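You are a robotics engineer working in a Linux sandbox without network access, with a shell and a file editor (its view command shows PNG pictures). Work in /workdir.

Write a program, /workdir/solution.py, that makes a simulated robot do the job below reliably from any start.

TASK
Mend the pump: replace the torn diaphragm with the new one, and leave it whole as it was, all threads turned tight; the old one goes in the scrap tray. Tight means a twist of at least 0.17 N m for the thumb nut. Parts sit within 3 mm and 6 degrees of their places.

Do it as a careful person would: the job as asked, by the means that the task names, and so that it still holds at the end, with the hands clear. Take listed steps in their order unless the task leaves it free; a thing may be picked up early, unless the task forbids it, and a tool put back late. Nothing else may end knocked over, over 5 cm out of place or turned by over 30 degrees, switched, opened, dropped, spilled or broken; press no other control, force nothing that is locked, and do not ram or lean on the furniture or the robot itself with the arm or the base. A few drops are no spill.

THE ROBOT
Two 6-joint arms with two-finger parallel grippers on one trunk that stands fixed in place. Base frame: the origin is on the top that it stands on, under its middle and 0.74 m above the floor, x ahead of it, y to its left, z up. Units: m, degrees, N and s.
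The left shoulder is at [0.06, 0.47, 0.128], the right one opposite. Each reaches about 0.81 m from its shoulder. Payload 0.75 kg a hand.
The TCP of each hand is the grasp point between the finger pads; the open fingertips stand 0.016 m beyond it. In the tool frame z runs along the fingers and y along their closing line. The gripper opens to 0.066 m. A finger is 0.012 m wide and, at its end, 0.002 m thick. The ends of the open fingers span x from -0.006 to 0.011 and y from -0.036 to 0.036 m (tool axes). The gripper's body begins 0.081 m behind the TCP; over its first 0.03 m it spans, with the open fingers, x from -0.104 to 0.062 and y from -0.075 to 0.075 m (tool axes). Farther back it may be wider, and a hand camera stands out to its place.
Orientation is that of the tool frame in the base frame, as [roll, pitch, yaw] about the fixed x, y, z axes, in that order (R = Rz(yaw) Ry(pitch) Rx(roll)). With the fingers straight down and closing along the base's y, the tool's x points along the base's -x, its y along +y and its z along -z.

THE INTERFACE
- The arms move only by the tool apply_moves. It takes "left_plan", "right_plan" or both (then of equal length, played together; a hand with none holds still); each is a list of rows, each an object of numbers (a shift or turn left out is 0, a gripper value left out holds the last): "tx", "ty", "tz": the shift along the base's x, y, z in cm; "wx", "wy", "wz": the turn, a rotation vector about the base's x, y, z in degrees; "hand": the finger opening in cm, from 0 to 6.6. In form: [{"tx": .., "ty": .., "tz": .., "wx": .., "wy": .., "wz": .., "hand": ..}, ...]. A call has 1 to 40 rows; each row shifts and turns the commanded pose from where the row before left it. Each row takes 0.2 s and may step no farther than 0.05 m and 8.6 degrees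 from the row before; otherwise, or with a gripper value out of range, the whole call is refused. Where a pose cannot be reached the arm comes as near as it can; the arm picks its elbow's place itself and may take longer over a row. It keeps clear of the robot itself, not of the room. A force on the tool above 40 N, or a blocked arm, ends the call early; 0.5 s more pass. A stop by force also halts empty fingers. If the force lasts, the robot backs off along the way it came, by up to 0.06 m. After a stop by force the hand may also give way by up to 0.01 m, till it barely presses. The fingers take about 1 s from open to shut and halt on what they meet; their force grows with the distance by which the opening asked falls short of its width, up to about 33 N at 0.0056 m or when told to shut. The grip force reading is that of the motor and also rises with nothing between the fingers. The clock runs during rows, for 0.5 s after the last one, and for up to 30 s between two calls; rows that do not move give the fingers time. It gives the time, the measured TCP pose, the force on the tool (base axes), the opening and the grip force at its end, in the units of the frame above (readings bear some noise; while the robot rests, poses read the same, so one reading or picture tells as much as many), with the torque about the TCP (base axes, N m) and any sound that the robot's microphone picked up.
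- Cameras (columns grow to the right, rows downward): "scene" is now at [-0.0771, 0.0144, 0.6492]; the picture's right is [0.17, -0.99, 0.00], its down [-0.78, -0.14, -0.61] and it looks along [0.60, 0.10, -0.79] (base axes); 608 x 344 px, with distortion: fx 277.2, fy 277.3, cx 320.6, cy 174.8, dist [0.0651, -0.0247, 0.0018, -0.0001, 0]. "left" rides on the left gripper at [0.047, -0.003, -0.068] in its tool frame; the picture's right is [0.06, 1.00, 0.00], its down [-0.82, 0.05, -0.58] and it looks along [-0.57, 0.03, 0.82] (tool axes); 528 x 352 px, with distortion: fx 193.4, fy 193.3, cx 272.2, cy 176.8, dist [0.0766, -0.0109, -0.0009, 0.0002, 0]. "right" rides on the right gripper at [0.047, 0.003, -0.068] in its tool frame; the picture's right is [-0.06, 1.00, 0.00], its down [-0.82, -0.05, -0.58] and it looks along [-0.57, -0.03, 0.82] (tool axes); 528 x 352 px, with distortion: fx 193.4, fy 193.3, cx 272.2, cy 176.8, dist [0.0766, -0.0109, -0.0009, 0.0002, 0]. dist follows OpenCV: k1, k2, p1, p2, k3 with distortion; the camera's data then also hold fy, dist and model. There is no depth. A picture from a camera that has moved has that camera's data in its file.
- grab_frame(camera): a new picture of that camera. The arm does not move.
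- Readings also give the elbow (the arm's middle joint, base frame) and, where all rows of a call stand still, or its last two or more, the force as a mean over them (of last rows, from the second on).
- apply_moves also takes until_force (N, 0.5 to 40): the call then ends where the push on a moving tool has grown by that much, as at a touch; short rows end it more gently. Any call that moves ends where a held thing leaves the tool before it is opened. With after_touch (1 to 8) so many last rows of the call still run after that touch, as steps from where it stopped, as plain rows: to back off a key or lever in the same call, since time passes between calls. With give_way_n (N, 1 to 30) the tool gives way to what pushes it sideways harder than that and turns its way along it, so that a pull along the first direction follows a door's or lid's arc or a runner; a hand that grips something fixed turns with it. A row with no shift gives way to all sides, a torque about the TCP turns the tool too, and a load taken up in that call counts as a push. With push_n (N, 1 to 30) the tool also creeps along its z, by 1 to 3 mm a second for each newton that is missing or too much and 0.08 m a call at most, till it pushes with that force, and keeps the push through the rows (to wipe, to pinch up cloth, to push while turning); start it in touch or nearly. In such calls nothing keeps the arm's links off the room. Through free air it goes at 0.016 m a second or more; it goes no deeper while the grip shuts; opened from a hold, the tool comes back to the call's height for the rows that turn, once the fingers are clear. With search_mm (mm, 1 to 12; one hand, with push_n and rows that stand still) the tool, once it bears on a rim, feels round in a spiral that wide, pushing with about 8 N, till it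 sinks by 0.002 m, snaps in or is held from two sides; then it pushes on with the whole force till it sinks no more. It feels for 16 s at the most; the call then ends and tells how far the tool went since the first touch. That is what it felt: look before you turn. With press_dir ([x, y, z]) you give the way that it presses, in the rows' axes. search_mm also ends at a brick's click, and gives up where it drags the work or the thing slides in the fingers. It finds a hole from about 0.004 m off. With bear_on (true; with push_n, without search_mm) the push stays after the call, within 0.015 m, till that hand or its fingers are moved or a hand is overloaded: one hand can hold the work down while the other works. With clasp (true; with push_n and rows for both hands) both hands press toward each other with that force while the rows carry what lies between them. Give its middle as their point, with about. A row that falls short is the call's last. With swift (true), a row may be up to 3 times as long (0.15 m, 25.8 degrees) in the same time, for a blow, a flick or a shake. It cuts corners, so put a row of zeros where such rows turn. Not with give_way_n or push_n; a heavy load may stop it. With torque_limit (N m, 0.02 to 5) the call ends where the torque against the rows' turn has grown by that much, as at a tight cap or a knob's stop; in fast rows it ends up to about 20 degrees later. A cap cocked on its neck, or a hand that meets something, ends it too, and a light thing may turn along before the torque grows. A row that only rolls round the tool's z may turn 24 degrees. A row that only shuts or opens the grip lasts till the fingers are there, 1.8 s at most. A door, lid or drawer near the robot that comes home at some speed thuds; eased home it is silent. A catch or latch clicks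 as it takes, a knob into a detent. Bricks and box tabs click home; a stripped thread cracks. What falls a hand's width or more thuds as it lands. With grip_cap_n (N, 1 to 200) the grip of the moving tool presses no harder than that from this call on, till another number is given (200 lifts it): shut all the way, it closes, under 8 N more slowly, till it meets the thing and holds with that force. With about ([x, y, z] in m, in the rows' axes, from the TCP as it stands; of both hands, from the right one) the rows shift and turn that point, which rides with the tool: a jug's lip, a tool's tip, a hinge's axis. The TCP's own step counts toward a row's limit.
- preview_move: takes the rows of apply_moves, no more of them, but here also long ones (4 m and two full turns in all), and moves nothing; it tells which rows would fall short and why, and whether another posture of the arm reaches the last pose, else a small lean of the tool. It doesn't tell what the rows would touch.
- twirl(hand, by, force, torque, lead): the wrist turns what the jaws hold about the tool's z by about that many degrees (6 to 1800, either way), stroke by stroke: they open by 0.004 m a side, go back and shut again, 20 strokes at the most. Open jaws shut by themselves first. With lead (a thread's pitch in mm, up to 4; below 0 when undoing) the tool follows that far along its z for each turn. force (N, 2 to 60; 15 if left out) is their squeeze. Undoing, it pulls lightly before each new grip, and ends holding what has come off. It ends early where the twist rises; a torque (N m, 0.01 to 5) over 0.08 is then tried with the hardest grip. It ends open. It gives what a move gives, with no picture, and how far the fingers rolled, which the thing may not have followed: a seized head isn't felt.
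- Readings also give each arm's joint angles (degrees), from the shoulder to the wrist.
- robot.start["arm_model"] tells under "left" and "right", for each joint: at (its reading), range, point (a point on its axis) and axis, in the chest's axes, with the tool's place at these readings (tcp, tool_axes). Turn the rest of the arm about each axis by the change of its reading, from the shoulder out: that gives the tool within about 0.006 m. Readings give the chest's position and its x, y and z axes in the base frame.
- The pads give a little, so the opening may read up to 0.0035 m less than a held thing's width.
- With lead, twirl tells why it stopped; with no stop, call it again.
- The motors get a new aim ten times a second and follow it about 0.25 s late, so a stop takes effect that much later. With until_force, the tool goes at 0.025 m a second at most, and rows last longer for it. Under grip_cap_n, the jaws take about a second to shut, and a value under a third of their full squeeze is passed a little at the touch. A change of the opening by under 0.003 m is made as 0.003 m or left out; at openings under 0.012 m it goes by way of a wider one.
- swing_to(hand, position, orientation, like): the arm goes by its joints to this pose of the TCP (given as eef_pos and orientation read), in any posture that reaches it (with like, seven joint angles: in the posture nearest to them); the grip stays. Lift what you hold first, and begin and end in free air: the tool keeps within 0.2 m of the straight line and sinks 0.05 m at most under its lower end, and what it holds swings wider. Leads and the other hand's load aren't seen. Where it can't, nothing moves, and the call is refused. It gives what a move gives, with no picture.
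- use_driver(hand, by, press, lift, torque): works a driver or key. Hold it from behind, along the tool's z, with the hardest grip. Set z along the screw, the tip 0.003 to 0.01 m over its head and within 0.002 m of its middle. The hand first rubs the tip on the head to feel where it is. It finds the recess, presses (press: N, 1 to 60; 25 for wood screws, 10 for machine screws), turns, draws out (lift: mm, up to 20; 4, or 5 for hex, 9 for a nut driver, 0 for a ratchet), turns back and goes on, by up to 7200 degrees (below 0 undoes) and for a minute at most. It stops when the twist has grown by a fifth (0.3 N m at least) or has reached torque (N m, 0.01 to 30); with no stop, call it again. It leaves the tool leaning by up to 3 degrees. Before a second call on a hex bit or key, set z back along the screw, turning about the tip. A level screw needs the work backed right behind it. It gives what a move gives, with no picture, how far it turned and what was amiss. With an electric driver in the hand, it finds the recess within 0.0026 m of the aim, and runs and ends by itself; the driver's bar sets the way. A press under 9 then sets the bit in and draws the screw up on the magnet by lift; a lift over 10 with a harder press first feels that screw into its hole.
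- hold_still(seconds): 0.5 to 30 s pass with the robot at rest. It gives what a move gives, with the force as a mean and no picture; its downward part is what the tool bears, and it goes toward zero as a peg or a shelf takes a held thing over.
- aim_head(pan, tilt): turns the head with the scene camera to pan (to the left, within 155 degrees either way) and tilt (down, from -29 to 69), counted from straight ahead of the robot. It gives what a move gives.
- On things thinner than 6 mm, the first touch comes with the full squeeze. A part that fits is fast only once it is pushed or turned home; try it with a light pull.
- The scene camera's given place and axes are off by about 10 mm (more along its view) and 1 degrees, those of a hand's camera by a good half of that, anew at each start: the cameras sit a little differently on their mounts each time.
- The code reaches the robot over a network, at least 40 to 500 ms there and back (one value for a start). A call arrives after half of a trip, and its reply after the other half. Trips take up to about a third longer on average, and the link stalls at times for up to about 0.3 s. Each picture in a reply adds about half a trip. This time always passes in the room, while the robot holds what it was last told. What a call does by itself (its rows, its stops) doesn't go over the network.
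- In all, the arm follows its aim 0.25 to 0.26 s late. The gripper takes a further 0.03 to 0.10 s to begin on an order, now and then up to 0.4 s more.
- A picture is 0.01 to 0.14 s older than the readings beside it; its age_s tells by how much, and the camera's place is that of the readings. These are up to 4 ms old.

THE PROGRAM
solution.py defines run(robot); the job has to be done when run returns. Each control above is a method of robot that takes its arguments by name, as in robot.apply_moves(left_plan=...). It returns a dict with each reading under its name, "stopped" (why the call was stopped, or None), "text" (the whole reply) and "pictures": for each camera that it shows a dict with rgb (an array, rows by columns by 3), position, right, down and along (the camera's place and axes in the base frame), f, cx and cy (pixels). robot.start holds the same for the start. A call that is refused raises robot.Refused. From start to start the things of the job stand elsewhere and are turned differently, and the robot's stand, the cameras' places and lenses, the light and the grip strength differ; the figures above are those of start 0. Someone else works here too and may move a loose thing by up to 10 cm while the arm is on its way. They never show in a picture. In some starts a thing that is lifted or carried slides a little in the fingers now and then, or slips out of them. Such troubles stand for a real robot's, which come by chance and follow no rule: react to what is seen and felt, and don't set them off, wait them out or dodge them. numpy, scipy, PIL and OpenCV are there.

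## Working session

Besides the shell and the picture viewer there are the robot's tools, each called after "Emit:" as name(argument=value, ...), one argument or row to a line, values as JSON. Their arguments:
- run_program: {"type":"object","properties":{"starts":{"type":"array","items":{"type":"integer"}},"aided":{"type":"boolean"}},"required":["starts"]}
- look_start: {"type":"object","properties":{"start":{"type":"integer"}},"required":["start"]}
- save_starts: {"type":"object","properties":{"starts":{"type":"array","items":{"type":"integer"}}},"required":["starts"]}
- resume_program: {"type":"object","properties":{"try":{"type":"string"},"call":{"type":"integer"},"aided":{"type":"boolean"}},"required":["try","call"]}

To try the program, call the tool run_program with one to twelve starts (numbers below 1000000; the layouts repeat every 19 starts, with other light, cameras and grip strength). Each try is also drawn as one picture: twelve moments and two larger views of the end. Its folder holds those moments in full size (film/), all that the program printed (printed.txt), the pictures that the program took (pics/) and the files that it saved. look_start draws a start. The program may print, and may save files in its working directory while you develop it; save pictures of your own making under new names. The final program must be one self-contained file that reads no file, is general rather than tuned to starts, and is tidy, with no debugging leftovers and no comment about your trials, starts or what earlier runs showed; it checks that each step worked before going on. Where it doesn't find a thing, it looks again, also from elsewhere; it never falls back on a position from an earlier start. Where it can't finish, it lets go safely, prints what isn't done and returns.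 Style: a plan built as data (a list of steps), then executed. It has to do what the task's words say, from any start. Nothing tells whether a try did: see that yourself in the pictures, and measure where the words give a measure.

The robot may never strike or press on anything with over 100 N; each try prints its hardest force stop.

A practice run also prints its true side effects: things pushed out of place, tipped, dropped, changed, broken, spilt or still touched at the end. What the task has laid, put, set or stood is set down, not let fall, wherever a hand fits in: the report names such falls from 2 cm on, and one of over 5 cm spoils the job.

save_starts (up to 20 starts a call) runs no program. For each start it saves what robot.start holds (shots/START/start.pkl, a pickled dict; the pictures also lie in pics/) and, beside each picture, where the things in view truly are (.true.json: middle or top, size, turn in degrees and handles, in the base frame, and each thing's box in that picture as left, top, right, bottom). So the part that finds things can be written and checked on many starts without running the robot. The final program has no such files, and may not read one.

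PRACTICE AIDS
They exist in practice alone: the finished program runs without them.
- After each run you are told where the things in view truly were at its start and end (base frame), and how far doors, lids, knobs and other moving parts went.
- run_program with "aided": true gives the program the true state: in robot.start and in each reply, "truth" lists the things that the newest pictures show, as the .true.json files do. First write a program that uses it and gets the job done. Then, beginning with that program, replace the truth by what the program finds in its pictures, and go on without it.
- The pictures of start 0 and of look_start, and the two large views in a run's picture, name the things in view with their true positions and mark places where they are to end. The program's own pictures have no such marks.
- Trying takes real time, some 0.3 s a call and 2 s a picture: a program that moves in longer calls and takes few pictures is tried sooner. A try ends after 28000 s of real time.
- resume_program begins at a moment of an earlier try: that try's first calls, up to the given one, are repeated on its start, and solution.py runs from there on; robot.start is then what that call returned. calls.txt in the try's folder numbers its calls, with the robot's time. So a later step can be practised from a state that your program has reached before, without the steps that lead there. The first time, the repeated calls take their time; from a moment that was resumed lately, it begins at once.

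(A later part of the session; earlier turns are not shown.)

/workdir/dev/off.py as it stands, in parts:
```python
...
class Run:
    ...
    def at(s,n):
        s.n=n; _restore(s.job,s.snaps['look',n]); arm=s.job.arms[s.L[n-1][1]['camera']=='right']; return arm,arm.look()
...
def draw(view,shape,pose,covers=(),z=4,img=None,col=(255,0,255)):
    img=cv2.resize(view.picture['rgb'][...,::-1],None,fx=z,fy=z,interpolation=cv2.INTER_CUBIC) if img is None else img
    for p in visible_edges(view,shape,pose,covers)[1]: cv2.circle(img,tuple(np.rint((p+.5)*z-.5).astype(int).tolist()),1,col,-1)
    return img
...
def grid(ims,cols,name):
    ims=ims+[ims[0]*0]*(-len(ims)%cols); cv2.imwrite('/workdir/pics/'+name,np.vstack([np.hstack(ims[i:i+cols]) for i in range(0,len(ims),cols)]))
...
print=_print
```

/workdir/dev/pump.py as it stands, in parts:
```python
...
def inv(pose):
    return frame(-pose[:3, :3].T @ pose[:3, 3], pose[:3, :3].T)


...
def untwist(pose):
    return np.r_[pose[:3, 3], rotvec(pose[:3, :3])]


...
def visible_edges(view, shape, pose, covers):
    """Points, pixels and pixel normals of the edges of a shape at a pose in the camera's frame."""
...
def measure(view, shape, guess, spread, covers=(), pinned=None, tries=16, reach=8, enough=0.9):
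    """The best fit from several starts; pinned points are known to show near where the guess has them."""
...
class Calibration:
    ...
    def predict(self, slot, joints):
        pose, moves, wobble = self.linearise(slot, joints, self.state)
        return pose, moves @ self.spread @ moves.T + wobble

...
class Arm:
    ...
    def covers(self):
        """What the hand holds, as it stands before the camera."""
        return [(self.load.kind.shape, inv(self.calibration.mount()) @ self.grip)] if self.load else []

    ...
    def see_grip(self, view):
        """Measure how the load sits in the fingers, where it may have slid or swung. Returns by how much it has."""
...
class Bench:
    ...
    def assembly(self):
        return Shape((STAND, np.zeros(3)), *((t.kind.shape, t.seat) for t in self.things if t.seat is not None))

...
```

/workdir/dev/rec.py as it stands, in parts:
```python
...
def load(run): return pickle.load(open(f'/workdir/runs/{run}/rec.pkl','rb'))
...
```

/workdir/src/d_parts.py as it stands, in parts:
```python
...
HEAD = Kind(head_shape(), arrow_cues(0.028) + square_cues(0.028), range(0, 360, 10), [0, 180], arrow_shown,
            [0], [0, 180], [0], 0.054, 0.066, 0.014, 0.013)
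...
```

```bash
cd /workdir && awk '$1>=405 && $1<=465' runs/030_start13/trace.txt | cut -c1-200; python dev/rec.py 030_start13 420 432;  awk '$1>=440 && $1<=514' runs/030_start17/trace.txt | cut -c1-200; python dev/rec.py 030_start17 455 466; python dev/rec.py 030_start17 482 510
```

```text
 405       fit#49 q0.96 [ 0.2  0.1  0.1  0.1  0.3 -0. ]
 405     grip [ 2.1  0.1 28.3 -0.1  0.7  0. ] gap 0.0534 square True world [391.3 248.4  40.7] y-30.0 l0.4
 405     route left [array([395., 256., 210.]), array([124.,  62., 210.]), array([124.,  62., 196.])]
 409       fit#50 q0.96 [ 0.  -0.   0.  -0.  -0.1 -0. ]
 409     grip [ 2.1  0.1 28.2 -0.   0.5  0. ] gap 0.0534 square True world [114.6  57.2 167.8] y44.3 l0.3
 409       fit#51 q0.88 [-0.4 -0.5 -0.1 -0.   0.   0. ]
 416     settle [ 0.3  0.4 -0.6 -0.2  0.1  0. ]
 417       fit#52 q0.95 [ 0.  -0.  -0.1 -0.   0.   0. ]
 417     grip [ 2.1  0.  28.3 -0.   0.5  0. ] gap 0.0534 square True world [114.9  56.5 152.3] y44.3 l0.5
 417       fit#53 q0.76 [-0.4 -0.3 -0.1 -0.   0.   0. ]
 423     settle [ 0.  -0.4  1.  -0.9  0.1  0. ]
 426     lower [-0.3  0.8  0.   0.2 -0.1 -0.1] F[-0.1 -1.9  1.5]
 429     lower [ 0.1  0.7 29.  -0.1 -0.1 -0.1] F[-0.5  0.1 14.5]
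 430       fit#54 q0.92 [-0.   0.   0.   0.   0.2  0. ]
 430     grip [ 2.1  0.1 28.3 -0.1  0.7  0. ] gap 0.0534 square True world [114.5  56.7 134.9] y44.2 l0.4
 430 !! put the head back: the head does not go down to its seat
 430 > recover
 431 > fit head
 431 > fetch head left
 431     route left [array([124.,  62., 196.])]
 433       fit#55 q0.95 [-0.  -0.  -0.  -0.1  0.  -0. ]
 433     grip [ 2.1  0.  28.3  0.   0.8  0. ] gap 0.0534 square True world [115.8  57.1 169.2] y44.3 l0.4
 433       fit#56 q0.84 [-0.2 -0.3 -0.1 -0.   0.   0. ]
 440     settle [-0.4 -0.   1.1 -0.5  0.  -0. ]
 441       fit#57 q0.93 [ 0. -0. -0. -0. -0.  0.]
 441     grip [ 2.1  0.  28.3  0.   0.7  0. ] gap 0.0534 square True world [114.1  55.8 154. ] y44.3 l0.7
 441       fit#58 q0.83 [-0.3 -0.2 -0.1 -0.   0.   0. ]
 446     settle [-0.3  0.2  0.2 -0.3 -0.  -0.3]
 450     lower [-0.1 -0.9 -1.4  0.  -0.  -0.2] F[-0.2  0.9  0.5]
 460     lower [ 0.2 -0.8  4.5 -0.2 -0.  -0. ] F[-0.5  1.9 15.4]
 461       fit#59 q0.83 [-0.   0.   0.1  0.   0.2  0. ]
 461     grip [ 2.2  0.1 28.3 -0.   0.9 -0. ] gap 0.0534 square True world [114.3  55.1 110.5] y44.2 l0.5
 463 > check_seat head
 464       fit#60 q0.84 [-0.5 -0.4 -0.1  0.   0.   0. ]
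 464       fit#61 q0.91 [-0.4 -0.4 -0.   0.5  0.4  0. ]
 464     seated head True [  0.   0. 110.]
 464 STEP put the first nut on and run it down
 464 > run_down first nut
 464 > fit first nut
 464 > fetch first nut left
 464 > take_up first nut left
 464 > sight left first nut
 464     route left [array([125.,  60., 210.]), array([287., 195., 210.]), array([287., 195., 109.])]
420 apply l  3 rows [-0.2 -0.  -0.  -0.2]   t694 [124.8  62.3 179.1] F [ 0.1  1.3 -1.4] Mz 0.02 gap 0.0534 15.8 
421 apply l  3 rows [ 0.  -1.6 -0.  -0. ]   t695 [124.9  62.3 179. ] F [ 0.4  2.6 -0.9] Mz 0.02 gap 0.0534 15.3 
422 apply l  3 rows [-0.4  2.1 14.7  0. ]   t696 [124.2  62.3 180.2] F [ 0.  -3.8 -0.8] Mz -0.01 gap 0.0534 15.0 
423 apply l  3 rows [-1.  -0.4  0.1 -0.1]   t697 [124.5  61.4 181.1] F [ 0.1 -5.3 -0.7] Mz 0.01 gap 0.0534 15.8 
424 apply l  3 rows [  0.1  -1.9 -14.8   0. ]   t698 [124.7  62.1 178.3] F [ 0.1  4.  -1.2] Mz -0.02 gap 0.0534 15.0 
425 apply l  3 rows [-1.3  1.9 -8.3 -0.2]   t700 [124.1  62.8 174.7] F [ 0.6 -1.7  1.4] Mz 0.05 gap 0.0534 15.1 
426 apply l  3 rows [ 2.4  0.4 -3.5  0.5]   t701 [124.   62.4 170.6] F [-0.1 -1.9  1.5] Mz 0.01 gap 0.0534 15.9 
427 apply l  3 rows [-0.1 -0.1 -4.  -0.1]   t702 [124.1  62.7 166.7] F [-1.7 -2.3  1.5] Mz -0.03 gap 0.0534 15.5 
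428 apply l  3 rows [-0.  -0.  -3.5 -0. ]   t703 [124.3  62.8 163.2] F [-0.4 -1.2  0.9] Mz 0.02 gap 0.0534 15.3 
429 apply l  3 rows [-0.  -0.  -3.5 -0. ]   t704 [124.1  62.5 162.4] F [-0.5  0.1 14.5] Mz 0.0 gap 0.0534 15.6 
430 picture {'camera': 'left'}
431 apply l 11 rows [-0.1  1.9 57.4  0.1]   t708 [124.8  63.7 198. ] F [-0.1 -0.5 -3.1] Mz -0.03 gap 0.0534 15.4 
432 apply l  3 rows [ -0.5  -5.3 -16.2  -0.1]   t709 [125.5  62.7 196.5] F [ 0.2  4.1 -2. ] Mz -0.01 gap 0.0534 15.3 
 441       fit#55 q0.97 [ 0.  -0.   0.1  0.  -0.1  0.1]
 441     grip [  4.2   0.1  27.8   1.3   0.5 179.7] gap 0.0533 square True world [350.  -67.  166.5] y-88.9 l0.4
 441       fit#56 q0.89 [-0.3 -0.1 -0.  -0.   0.  -0. ]
 448     settle [ 0.6 -0.1  0.1 -0.2  0.1  0.1]
 449       fit#57 q0.93 [ 0.  0.  0.  0. -0. -0.]
 449     grip [  4.2   0.1  27.8   1.3   0.4 179.7] gap 0.0533 square True world [351.8 -66.2 153.1] y-89.0 l0.1
 449       fit#58 q0.57 [-0.3 -0.1  0.  -0.   0.   0. ]
 455     settle [ 0.5  0.4  0.9 -0.1  0.1  0. ]
 459     lower [-0.8 -0.4 -0.3  0.1  0.3 -0. ] F[0.4 1.  1.1]
 464     lower [ 0.1 -0.1 28.2  0.7 -0.4 -0.1] F[-1.5 -0.7 12.4]
 465       fit#59 q0.93 [-0.1 -0.1  0.3 -0.1  0.4 -0. ]
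 465     grip [  4.1   0.1  27.5   0.6   0.6 179.7] gap 0.0533 square True world [351.6 -65.6 134.5] y-89.2 l1.2
 465 !! put the head back: the head does not go down to its seat
 465 > recover
 466 > fit head
 466 > fetch head right
 466     route right [array([362., -68., 196.])]
 468       fit#60 q0.93 [-0.1 -0.   0.  -0.   0.3 -0. ]
 468     grip [  4.    0.1  27.4   0.1   0.7 179.7] gap 0.0533 square True world [350.2 -66.9 170.4] y-89.1 l0.5
 468       fit#61 q0.60 [-0.1  0.1 -0.   0.   0.   0. ]
 475     settle [-0.6  0.6  0.7  0.3 -0.2  0. ]
 476       fit#62 q0.95 [ 0. -0.  0. -0. -0. -0.]
 476     grip [  4.    0.1  27.4   0.2   0.8 179.7] gap 0.0533 square True world [350.7 -65.3 153.7] y-89.0 l0.4
 476       fit#63 q0.60 [-0.1  0.1 -0.   0.   0.   0. ]
 482     settle [-0.2  0.4  0.6 -0.1 -0.  -0. ]
 486     lower [ 0.5  0.4 -0.7  0.3  0.  -0.1] F[-0.5  0.9  1. ]
 491     lower [ 0.5  0.2 29.   0.7 -0.5  0. ] F[-0.4 -0.4 15.8]
 492       fit#64 q0.94 [ 0.1  0.   0.  -0.  -0.4  0. ]
 492     grip [  4.2   0.1  27.4   0.8   0.8 179.7] gap 0.0533 square True world [352.1 -65.6 135. ] y-89.0 l0.7
 492 !! put the head back: the head does not go down to its seat
 492 > recover
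 493 > fit head
 493 > fetch head right
 493     route right [array([362., -68., 196.])]
 495       fit#65 q0.95 [-0.  0. -0.  0.  0. -0.]
 495     grip [  4.2   0.1  27.4   0.8   0.8 179.7] gap 0.0533 square True world [350.3 -66.  169.3] y-88.8 l0.2
 495       fit#66 q0.56 [-0.1  0.2 -0.   0.   0.   0. ]
 496     settle [ 0.2  0.2  1.2 -0.   0.  -0.1]
 497       fit#67 q0.94 [ 0. -0.  0.  0. -0. -0.]
 497     grip [  4.2   0.1  27.4   0.9   0.7 179.7] gap 0.0533 square True world [351.4 -65.8 154.2] y-89.2 l0.1
 497       fit#68 q0.57 [-0.2  0.  -0.   0.   0.  -0. ]
 497     settle [ 0.2  0.2  1.2 -0.   0.  -0.2]
 500     lower [-0.6  0.5  1.2  0.1 -0.1 -0. ] F[4.8 7.1 1.5]
 510     lower [ 0.7  0.3  4.3  0.2 -0.1  0. ] F[ 0.8  0.  14.2]
 511       fit#69 q0.89 [ 0.2 -0.1  0.1 -0.2 -0.7 -0. ]
 511     grip [  4.4   0.2  27.3   2.    1.1 179.7] gap 0.0533 square True world [352.  -65.8 110.4] y-89.0 l0.5
 513 > check_seat head
 514       fit#70 q0.80 [ 0.1  0.6  0.3 -0.1 -0.   0. ]
 514       fit#71 q0.94 [ 0.1  0.6  0.  -0.5 -1.   0. ]
 514     seated head True [  0.   0. 110.]
 514 STEP put the first nut on and run it down
 514 > run_down first nut
 514 > fit first nut
 514 > fetch first nut right
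 514 > take_up first nut right
 514 > sight right first nut
 514     route right [array([363., -69., 187.]), array([ 402., -256.,  140.]), array([ 402., -256.,  110.])]
455 apply r  3 rows [-4.2  1.  -0.1  0.1]   t811 [363.  -67.4 181. ] F [-0.6  0.4 -0.3] Mz 0.03 gap 0.0533 15.4 
456 apply r  3 rows [-1.9 -2.6 12.2  0.1]   t813 [360.5 -68.1 178.4] F [4.3 6.4 1.3] Mz -0.01 gap 0.0533 15.8 
457 apply r  3 rows [  3.7   0.7 -24.6  -0.1]   t814 [362.2 -68.6 174.8] F [0.9 0.8 1.4] Mz -0.01 gap 0.0533 15.7 
458 apply r  3 rows [-2.1  1.7 -3.4  0.5]   t815 [361.8 -68.  171.8] F [0.5 0.6 1.5] Mz -0.04 gap 0.0533 15.3 
459 apply r  3 rows [ 0.   0.  -2.  -0.2]   t817 [361.7 -68.3 169.6] F [0.4 1.  1.1] Mz 0.0 gap 0.0533 15.5 
460 apply r  3 rows [ 0.1  0.1 -2.2  0. ]   t818 [361.7 -68.4 165.8] F [1.2 0.4 1.3] Mz -0.01 gap 0.0533 15.3 
461 apply r  3 rows [ 0.   0.1 -3.5  0.3]   t820 [362.  -67.6 164.9] F [-0.3  0.   0.8] Mz 0.0 gap 0.0533 15.1 
462 apply r  3 rows [ 0.   0.1 -3.5 -0.2]   t821 [362.8 -67.3 161.8] F [ 1.8 -0.4  5.7] Mz 0.02 gap 0.0533 15.4 
463 apply r  3 rows [ 2.1 -3.8 17.5 -0.4]   t822 [362.7 -67.5 161.8] F [3.6 6.9 3.9] Mz -0.04 gap 0.0533 15.5 
464 apply r  3 rows [  1.1   1.6 -24.5   0.3]   t824 [362.7 -67.7 161. ] F [-1.5 -0.7 12.4] Mz 0.0 gap 0.0533 15.5 
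465 picture {'camera': 'right'}
466 apply r 12 rows [-0.   0.1 49.8 -1.1]   t827 [362.9 -68.8 196.8] F [-3.  -4.7 -3.1] Mz 0.03 gap 0.0533 15.4 
482 apply r  3 rows [ 3.1 -2.3 -0.5 -0.7]   t849 [362.5 -67.3 180.5] F [-1.5 -2.8 -0.9] Mz 0.02 gap 0.0533 15.8 
483 apply r  3 rows [-2.8 -2.5 16.7  0.4]   t850 [363.  -67.  178.2] F [ 3.3  5.5 -0.6] Mz -0.03 gap 0.0533 15.5 
484 apply r  3 rows [ 1.  -0.5 -3.4  0. ]   t852 [363.3 -67.5 173.4] F [3.4 5.9 1. ] Mz -0.03 gap 0.0533 15.1 
485 apply r  3 rows [-0.7  0.8 -3.9  0.1]   t853 [363.2 -67.1 172.3] F [3.1 5.8 0.8] Mz -0.01 gap 0.0533 15.1 
486 apply r  3 rows [  1.5   2.1 -24.8   0. ]   t854 [363.  -67.3 168.8] F [-0.5  0.9  1. ] Mz -0.02 gap 0.0533 15.2 
487 apply r  3 rows [-2.   1.7 -2.2  0.4]   t856 [363.  -66.8 165.5] F [ 0.7  0.1 -0.5] Mz 0.01 gap 0.0533 15.3 
488 apply r  3 rows [ 0.8 -3.4 19.6 -0.6]   t857 [363.6 -67.3 162.1] F [ 2.3  6.4 -0.4] Mz -0.01 gap 0.0533 15.6 
489 apply r  3 rows [-1.9  1.7 -3.4  0.5]   t858 [363.5 -67.4 161.8] F [4.9 6.4 0.6] Mz 0.02 gap 0.0533 16.1 
490 apply r  3 rows [ 0.1  0.2 -3.5  0.1]   t860 [363.4 -67.4 161.8] F [2.7 4.2 2.8] Mz 0.04 gap 0.0533 15.2 
491 apply r  3 rows [  1.1   1.7 -26.7   0.1]   t861 [363.2 -67.4 161.7] F [-0.4 -0.4 15.8] Mz -0.07 gap 0.0533 15.4 
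492 picture {'camera': 'right'}
493 apply r 12 rows [-0.   0.2 49.9 -0.5]   t865 [362.3 -66.6 191.7] F [-2.4 -4.4 -2.3] Mz 0.0 gap 0.0533 15.8 
494 apply r  3 rows [-0.5 -5.3 20.4 -0.7]   t866 [361.7 -67.5 196.1] F [ 1.1  0.6 -1.3] Mz -0.04 gap 0.0533 15.3 
495 picture {'camera': 'right'}
496 apply r  6 rows [  0.7   0.3 -19.    0.2]   t869 [362.7 -67.4 181.2] F [4.5 6.  1.5] Mz -0.02 gap 0.0533 16.0 
497 picture {'camera': 'right'}
498 apply r  3 rows [-0.  -0.1 -3.2  0.4]   t871 [362.9 -68.  178.5] F [4.  6.6 1.6] Mz 0.01 gap 0.0533 15.8 
499 apply r  3 rows [-2.8  2.3 -3.5  0.5]   t872 [362.3 -67.4 177.2] F [4.7 5.7 1. ] Mz 0.02 gap 0.0533 16.0 
500 apply r  3 rows [ 0.9 -0.4 -3.4 -0.2]   t874 [362.  -67.2 170.7] F [4.8 7.1 1.5] Mz 0.01 gap 0.0533 15.6 
501 apply r  3 rows [  3.7   0.7 -27.   -0.1]   t875 [363.2 -68.2 166.8] F [-0.8  0.   2. ] Mz 0.01 gap 0.0533 15.7 
502 apply r  3 rows [-2.1  1.6 -3.5  0.2]   t877 [363.3 -67.3 162.4] F [-0.2  0.7  1.6] Mz -0.03 gap 0.0533 15.4 
503 apply r  3 rows [-1.2 -1.8 20.5  0.1]   t878 [361.8 -67.8 159.6] F [ 4.4  4.8 -0.5] Mz 0.0 gap 0.0533 15.2 
504 apply r  3 rows [  3.3   0.2 -27.4  -0.1]   t880 [362.1 -68.  154.5] F [-0.1 -0.3  1.4] Mz -0.03 gap 0.0533 15.7 
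505 apply r  3 rows [ 0.9 -0.6 -3.4  0.1]   t881 [362.4 -68.6 149.5] F [0.7 1.  0.7] Mz -0.02 gap 0.0533 15.4 
506 apply r  3 rows [ 1.3  1.9 -0.1 -0.2]   t882 [363.  -68.  148.9] F [-4.  -1.9  1.2] Mz -0.01 gap 0.0533 15.3 
507 apply r  3 rows [-2.2 -1.2 -6.7  0. ]   t884 [363.  -67.6 144.3] F [-0.4 -1.   0.4] Mz 0.0 gap 0.0533 15.8 
508 apply r  3 rows [-2.8  0.5 20.2  0.7]   t885 [362.  -67.6 142.2] F [ 3.4  4.7 -0.2] Mz 0.05 gap 0.0533 15.6 
509 apply r  3 rows [  2.9  -0.4 -27.5  -0.4]   t886 [362.7 -67.7 138.4] F [0.  0.8 0.8] Mz 0.01 gap 0.0533 15.6 
510 apply r  3 rows [-2.1  1.6 -3.4  0.3]   t888 [363.1 -67.2 136.8] F [ 0.8  0.  14.2] Mz 0.04 gap 0.0533 16.1 
```

```bash
cd /workdir && cat > dev/t17.py <<'E'
from off import *
from off import _p,_OUT,_MM,_restore,_FITS
ims=[]
for run,ns in (('030_start17',(441,449,468,476)),('030_start13',(409,417))):
  R=Run(run)
  for n in ns:
    arm,v=R.at(n); arm.see_grip(v); pose,sp=arm.calibration.predict('pump',arm.joints); S=R.job.assembly()
    f=measure(v,S,pose,sp,arm.covers()); im=draw(v,S,f.pose,arm.covers(),z=3); im=draw(v,HEAD.shape,arm.covers()[0][1],z=3,img=im,col=(0,255,255))
    ims+=[im[100:900,400:1200]]; print(n,f.quality,len(visible_edges(v,S,f.pose,arm.covers())[0]),untwist(inv(pose)@f.pose)*_MM)
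grid([cv2.resize(i,(660,660),interpolation=cv2.INTER_AREA) for i in ims],3,'a.png')
E
cd dev && python t17.py
```

```text
441 0.8913043478260869 46 [-0.3 -0.1 -0.  -0.   0.  -0. ]
449 0.5652173913043478 46 [-0.3 -0.1  0.  -0.   0.   0. ]
468 0.5957446808510638 47 [-0.1  0.1 -0.   0.   0.   0. ]
476 0.6 45 [-0.1  0.1 -0.   0.   0.   0. ]
409 0.8787878787878788 66 [-0.4 -0.5 -0.1 -0.   0.   0. ]
417 0.7611940298507462 67 [-0.4 -0.3 -0.1 -0.   0.   0. ]
```

View /workdir/pics/a.png

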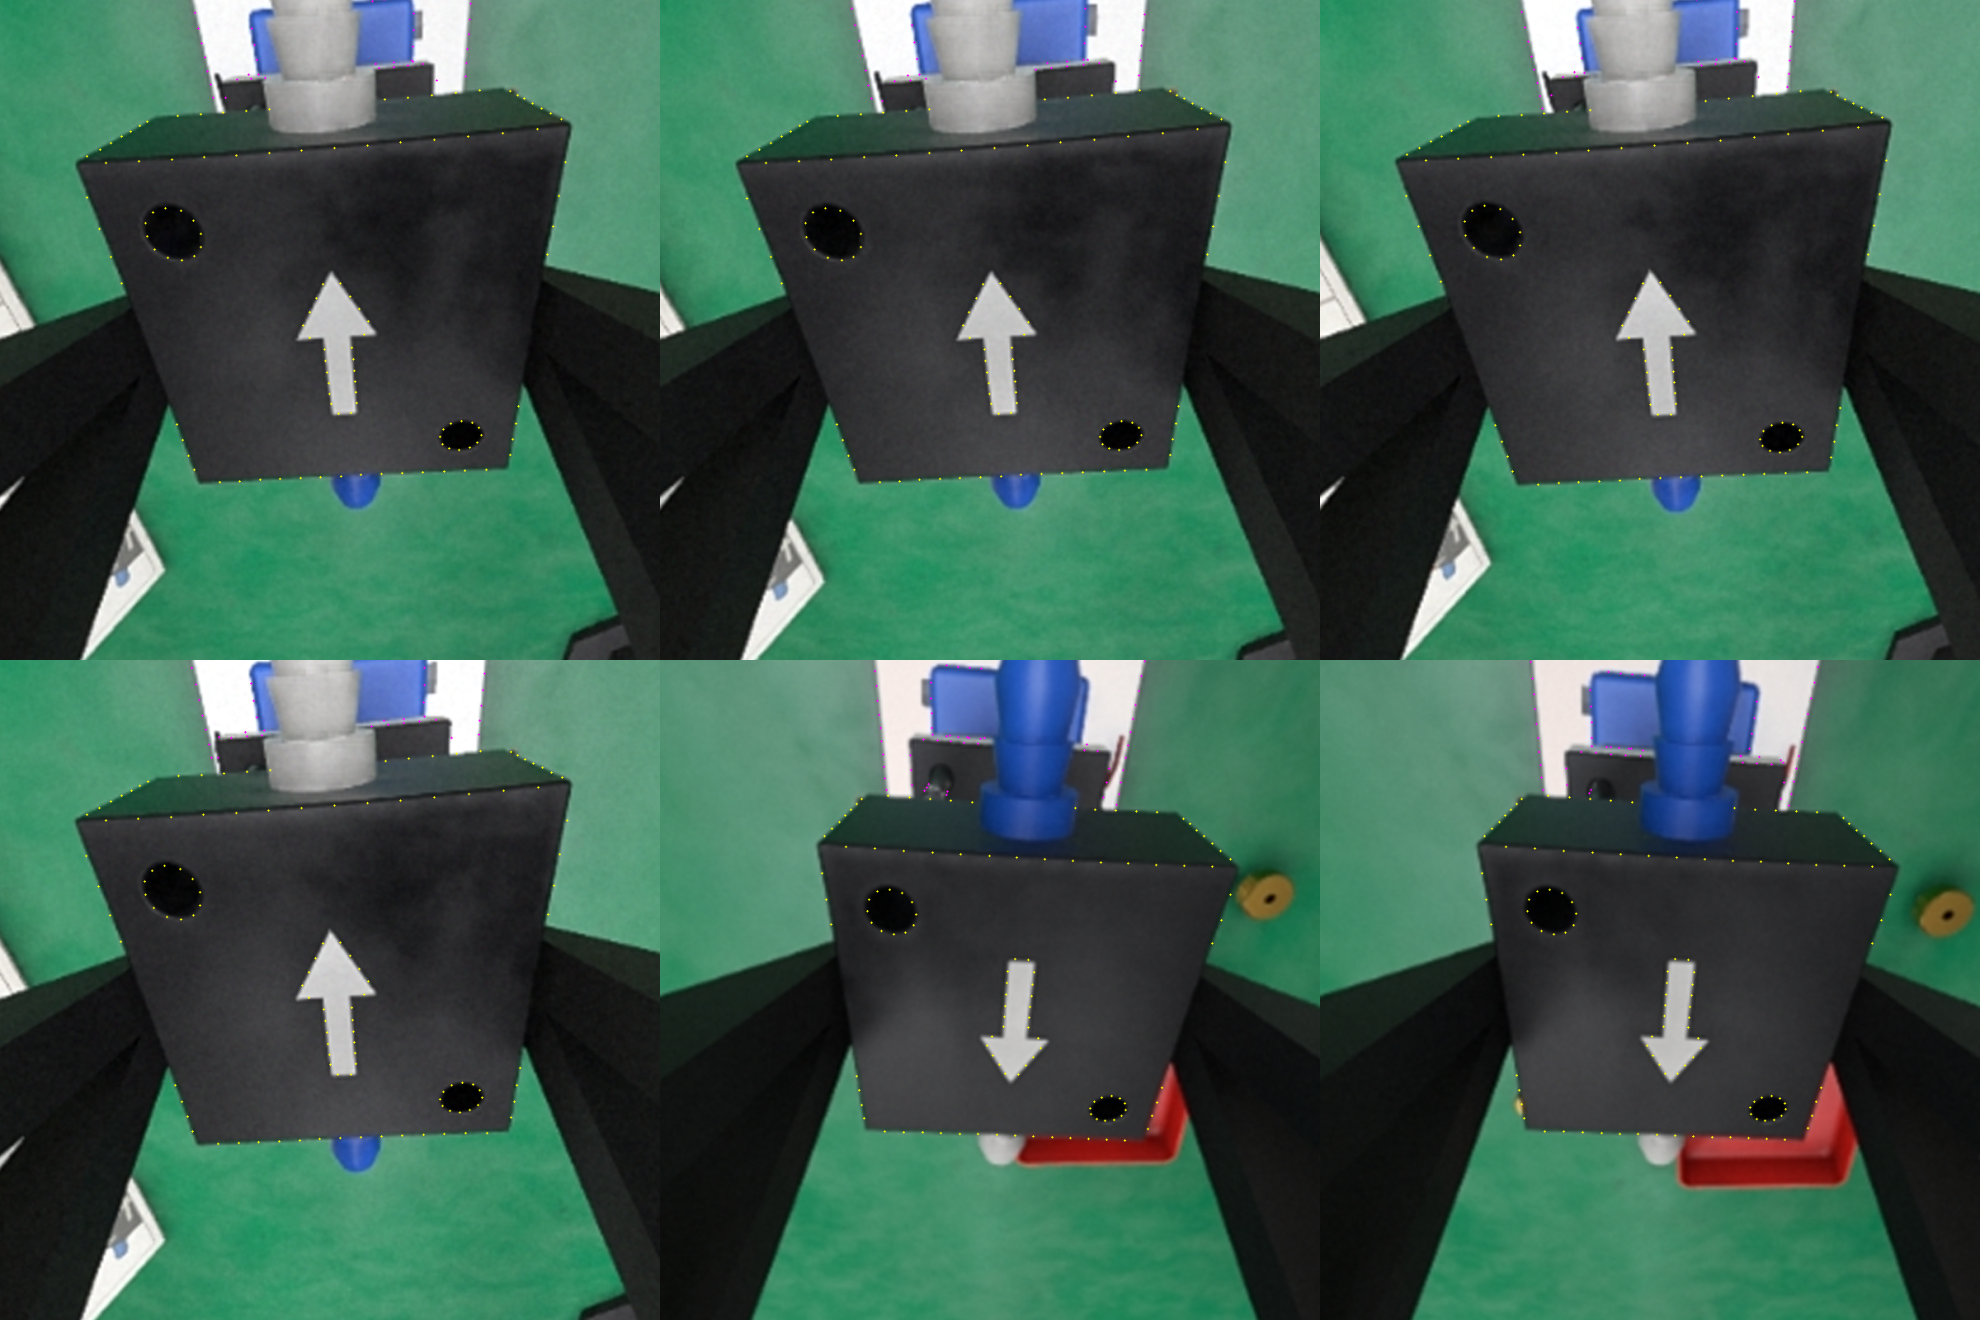

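```bash
cd /workdir && awk '$1>=324 && $1<=340' runs/030_start17/trace.txt | cut -c1-170; python - <<'E'
import pickle
st,L=pickle.load(open('runs/030_start17/rec.pkl','rb'))
for i,(n,k,r) in enumerate(L[:345]):
    if n=='grab_frame' and (i<40 or i>320): print(i+1,[(t['centre'],t['yaw']) for t in r.get('truth') or [] if 'new' in t['name']])
E
awk '$1>=300 && $1<=340' runs/030_start3/trace.txt | cut -c1-170;  awk '$1>=232 && $1<=382' runs/030_start23/trace.txt | grep -v 'fit#' | cut -c1-170
```

```text
 326       fit#30 q0.92 [ 0.3 -0.4 -0.4  0.  -0.1  0.1]
 326     track torn diaphragm [ 250.2 -302.8    3.6] y-17.9 l0.0 [3.24, 0.05]
 326     covered red 0.000
 326 STEP fit the new diaphragm
 326 > fit new diaphragm
 326 > fetch new diaphragm right
 326 > take_up new diaphragm right
 326 > sight right new diaphragm
 326     route right [array([162., -82., 109.])]
 328       search 1.01 [148.7 -26.8   0. ] y40.0 l0.0 0.29 [ 12.2 -29.8   0. ] y80.0 l0.0
 328       fit#31 q0.96 [ 0.1  0.3  0.8  0.  -0.   4.3]
 328     track new diaphragm [148.8 -26.5   0.6] y134.3 l0.0 [0.07, 0.35]
 328     route right [array([163., -25.,  63.])]
 331       fit#32 q0.08 [-0.   0.2 -0.1  0.  -0.  -0. ]
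 331     track new diaphragm None None
 331       search 0.57 [ 79.8 -35.5   0. ] y40.0 l0.0 0.14 [271.8 -43.    0. ] y40.0 l0.0
 331       fit#33 q0.52 [-2.5  3.3  1.3  0.  -0.   2.6]
 331     track new diaphragm None None
 331 !! fit the new diaphragm: the new diaphragm does not lie as it did
 331 > recover
 333 > fit new diaphragm
 333 > fetch new diaphragm right
 333 > take_up new diaphragm right
 333 > sight right new diaphragm
 333     route right [array([162., -81., 109.])]
 335       search 0.77 [ 76.8 -41.5   0. ] y40.0 l0.0 0.31 [ 13.8 -29.5   0. ] y80.0 l0.0
 335       fit#34 q0.91 [ 0.6  4.6  1.5  0.  -0.   3.5]
 335     track new diaphragm [ 74.5 -37.6   1.1] y133.4 l0.0 [0.19, 0.38]
 335     route right [array([ 87., -44.,  59.])]
 338       fit#35 q1.00 [-0.7  0.7  0.   0.   0.   0. ]
 338     track new diaphragm [ 73.9 -37.7   0.9] y133.5 l0.0 [0.05, 0.69]
 339     settle [-0.2  0.3  0.5  0.1 -0.1 -0.1]
2 []
4 [([0.159, -0.031, 0.006], -47.0)]
6 [([0.159, -0.031, 0.006], -47.0)]
8 [([0.159, -0.031, 0.006], -47.0)]
10 []
16 [([0.159, -0.031, 0.006], -47.0)]
18 [([0.159, -0.031, 0.006], -47.0)]
20 [([0.159, -0.031, 0.006], -47.0)]
22 [([0.159, -0.031, 0.006], -47.0)]
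24 [([0.159, -0.031, 0.006], -47.0)]
26 [([0.159, -0.031, 0.006], -47.0)]
28 [([0.159, -0.031, 0.006], -47.0)]
30 [([0.159, -0.031, 0.006], -47.0)]
34 [([0.159, -0.031, 0.006], -47.0)]
37 [([0.159, -0.031, 0.006], -47.0)]
39 [([0.159, -0.031, 0.006], -47.0)]
326 [([0.159, -0.031, 0.006], -47.0)]
328 [([0.159, -0.031, 0.006], -47.0)]
331 [([0.084, -0.04, 0.006], -47.0)]
335 [([0.084, -0.04, 0.006], -47.0)]
338 [([0.084, -0.04, 0.006], -47.0)]
 300       fit#23 q0.81 [ 0.1 -0.  -0.1 -0.  -0.1  0. ]
 304     settle [-0.3 -0.5  0.   0.1  0.2 -0.2]
 320     lower [-0.8 -0.1  1.4 -0.4 -0.2 -0.2] F[ 0.8 -1.   1.5]
 323     settle [-0.7  0.3 -0.6 -0.1 -0.2 -0. ]
 324       fit#24 q0.65 [ 0.3 -0.1  0.5  0.  -0.1 -0. ]
 324 > shut_on left torn diaphragm
 327       fit#25 q0.80 [ 0.1 -0.1  0.7 -0.   0.1  0. ]
 327     grip [  2.3   0.1  16.9   0.4  -0.2 -90. ] gap 0.0532 square True world [136.9  45.4 165. ] y-134.8 l0.2
 327 > lay_down left right
 327     route left [array([199., -55., 140.]), array([205., -78.,  61.])]
 330       fit#26 q0.78 [-0.   0.1  0.   0.1 -0.3  0. ]
 330     grip [  2.4   0.1  16.9   0.1  -0.3 -90. ] gap 0.0532 square True world [205.8 -79.7  46.4] y-60.0 l0.2
 330     covered green 0.000
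 330 > set_down left
 335     lower [-0.3  0.1 12.9  0.   0.1  0.3] F[-0.8  0.4 13. ]
 338       fit#27 q0.90 [-0.8 -0.6 -0.4  0.   0.   0.6]
 338     track torn diaphragm [208.7 -79.5  -0.2] y-59.4 l0.0 [2.72, 0.07]
 338 > take_up torn diaphragm right
 338 > sight right torn diaphragm
 338     route left None
 338 !! put the torn diaphragm in the scrap tray: the left arm has no clear way
 338 > recover
 339 > scrap torn diaphragm
 339 > fetch torn diaphragm right
 339 > take_up torn diaphragm right
 339 > sight right torn diaphragm
 339     route left None
 339 !! put the torn diaphragm in the scrap tray: the left arm has no clear way
 339 > recover
 340 > scrap torn diaphragm
 340 > fetch torn diaphragm right
 340 > take_up torn diaphragm right
 340 > sight right torn diaphragm
 340     route left None
 340 !! put the torn diaphragm in the scrap tray: the left arm has no clear way
 340 > recover
 241     settle [ 0.8  0.5 -0.4  0.1 -0.  -0.1]
 251     lower [ 0.1 -0.1 -0.7 -0.1 -0.1  0.1] F[0.4 0.2 2.1]
 251     settle [ 0.1 -0.1 -0.7 -0.1 -0.1  0.1]
 252 > shut_on right head
 255     grip [ 1.6  0.  25.6  0.2  0.   0.1] gap 0.0533 square True world [ 187.1 -127.9  166. ] y136.2 l0.5
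 255 > lay_down right right
 255 !! take the head off: there is no clear place for the head
 255 > recover
 256 > lay_down right right
 256     route right [array([ 190., -134.,  210.]), array([136.,  -4., 210.]), array([136.,  -4.,  70.])]
 260     grip [ 1.6 -0.  25.6  0.3  0.   0.2] gap 0.0533 square True world [129.2   0.9  44.8] y59.6 l0.2
 260     covered green 0.000
 260 > set_down right
 267     lower [-0.1  1.8 11.5  0.8 -0.4 -0.2] F[-0.2 -2.3 19.8]
 270     track head [130.    1.9   0.1] y59.8 l0.0 [5.5, 4.68]
 270 STEP put the torn diaphragm in the scrap tray
 270 > scrap torn diaphragm
 270 > fetch torn diaphragm left
 270 > take_off torn diaphragm
 270     route right [array([136.,  -1., 210.]), array([ 193., -131.,  210.]), array([ 193., -131.,  188.])]
 277     settle [-0.5 -0.4  1.   0.2 -0.1 -0. ]
 293     lower [ 0.8 -0.6 -0.6 -0.2 -0.2 -0.1] F[-0.3  0.4  1.9]
 294     settle [ 0.5  0.3 -0.9  0.  -0.2 -0. ]
 295 > shut_on right torn diaphragm
 297    STOPPED apply_moves stopped in row 9 (right hand): the held thing left the tool; the commanded pose is now the measured one
 297 !! put the torn diaphragm in the scrap tray: the torn diaphragm slipped out of the fingers
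 297 > recover
 300 > scrap torn diaphragm
 300 > fetch torn diaphragm left
 300 > find torn diaphragm [ 187.8 -125.9  130.8] y135.9 l0.1
 300     route right [array([ 182., -160.,  249.])]
 302     seated torn diaphragm True [ 0.  0. 98.]
 302 > take_off torn diaphragm
 302     route right [array([ 193., -131.,  188.])]
 306     settle [-0.3 -0.   0.4  0.2 -0.   0.1]
 322     lower [ 0.1 -0.3 -0.7  0.3  0.   0. ] F[0.  0.6 1. ]
 322     settle [ 0.1 -0.3 -0.7  0.3  0.   0. ]
 323 > shut_on right torn diaphragm
 326     grip [  1.5   0.   17.8   0.1   0.1 -89.9] gap 0.0535 square True world [ 187.1 -125.6  167.3] y135.7 l0.6
 326 > lay_down right left
 326     route right [array([ 193., -131.,  184.]), array([285.,  -5., 140.]), array([285.,  -5.,  62.])]
 330     grip [  1.5  -0.   17.8   0.1   0.1 -90. ] gap 0.0535 square True world [279.8   0.4  44.6] y150.3 l0.1
 330     covered green 0.000
 330 > set_down right
 336     lower [ 1.6  2.  12.1  0.7 -0.2 -0.2] F[ 2.6  0.9 14.3]
 339     track torn diaphragm [281.7   2.6  -0.3] y149.9 l0.0 [2.87, 0.05]
 339 > take_up torn diaphragm left
 339 > sight left torn diaphragm
 339     route right [array([286.,  -3., 220.]), array([ 191., -200.,  330.]), array([ 296., -476.,  334.]), array([ 296., -476.,  334.])]
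 343     route left [array([254.,  50., 110.])]
 345       search 1.01 [278.7  -1.9   0. ] y60.0 l0.0 0.78 [421.2 -54.4   0. ] y60.0 l0.0
 345     track torn diaphragm [286.4  -4.6  -0.1] y149.3 l0.1 [0.03, 1.51]
 345     route left [array([284.,  -5.,  62.])]
 348     track torn diaphragm None None
 348       search 0.74 [239.9  20.9   0. ] y60.0 l0.0 0.58 [ 218.9 -100.6    0. ] y10.0 l0.0
 348     track torn diaphragm [240.8  19.9   1.1] y146.5 l0.0 [0.11, 1.42]
 348 !! put the torn diaphragm in the scrap tray: the torn diaphragm does not lie as it did
 348 > recover
 350 > scrap torn diaphragm
 350 > fetch torn diaphragm left
 350 > take_up torn diaphragm left
 350 > sight left torn diaphragm
 350     route left [array([208.,  71., 110.])]
 352       search 1.00 [242.3  16.9   0. ] y60.0 l0.0 0.91 [141.8   0.4   0. ] y60.0 l0.0
 352     track torn diaphragm [242.5  17.8   0.3] y147.1 l0.0 [0.04, 1.92]
 352     route left [array([238.,  20.,  65.])]
 355     track torn diaphragm [241.   21.3   0.9] y147.0 l0.2 [0.05, 2.32]
 356     settle [-0.1  0.6  0.   0.1  0.1 -0.1]
 360     lower [-0.3  0.1  0.4  0.1  0.   0. ] F[ 0.9 -2.7  1.2]
 360     settle [-0.3  0.1  0.4  0.1  0.   0. ]
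 361     track torn diaphragm [241.6  22.1   1.1] y146.8 l0.2 [0.04, 2.1]
 361 > shut_on left torn diaphragm
 364     grip [  1.9  -0.   18.9   0.6  -0.4 179.9] gap 0.0535 square True world [241.2  22.2  37.7] y147.2 l0.9
 364 > see_tray left
 364     route left [array([263.,  37., 200.])]
 366     grip [  2.5   0.   23.9   2.   -0.2 179.9] gap 0.0535 square True world [270.   38.8 176.9] y60.2 l1.1
 366       search 0.95 [143. 115.   0.] y171.0 l0.0 0.35 [103.  25.   0.] y72.0 l0.0
 366     route left [array([138., 114.,  78.])]
 368     grip [  2.6   0.   23.8   2.5   0.1 179.9] gap 0.0535 square True world [142.  113.9  56.8] y80.8 l0.5
 368     covered red 0.000
 368 > set_down left
 373     lower [ 0.5 -0.9 13.3 -0.4 -0.4 -0.2] F[-0.2  1.7 12. ]
 376     track torn diaphragm [143.6 114.6   4.5] y80.9 l0.0 [2.46, 0.04]
 376     covered red 0.000
 376 STEP fit the new diaphragm
 376 > fit new diaphragm
 376 > fetch new diaphragm right
 376 > take_up new diaphragm right
 376 > sight right new diaphragm
 376     route left [array([297., 465., 336.])]
 377     route right [array([ 313., -134.,  219.])]
 379       search 1.01 [430.2 -56.9   0. ] y60.0 l0.0 0.07 [419.7 -13.4   0. ] y80.0 l0.0
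 379     track new diaphragm [431.5 -55.6  -0.2] y52.9 l0.0 [0.47, 0.1]
 379     route right None
 379 !! fit the new diaphragm: the right arm has no clear way
 379 > recover
 380 > fit new diaphragm
 380 > fetch new diaphragm right
 380 > take_up new diaphragm right
 380 > sight right new diaphragm
 380     route right [array([ 313., -133.,  219.])]
 382       search 1.01 [431.5 -55.6   0. ] y50.0 l0.0 0.05 [419.5 -13.6   0. ] y70.0 l0.0
 382     track new diaphragm [432.3 -55.4  -0.1] y52.3 l0.0 [0.32, 0.09]
 382     route right None
 382 !! fit the new diaphragm: the right arm has no clear way
 382 > recover
```

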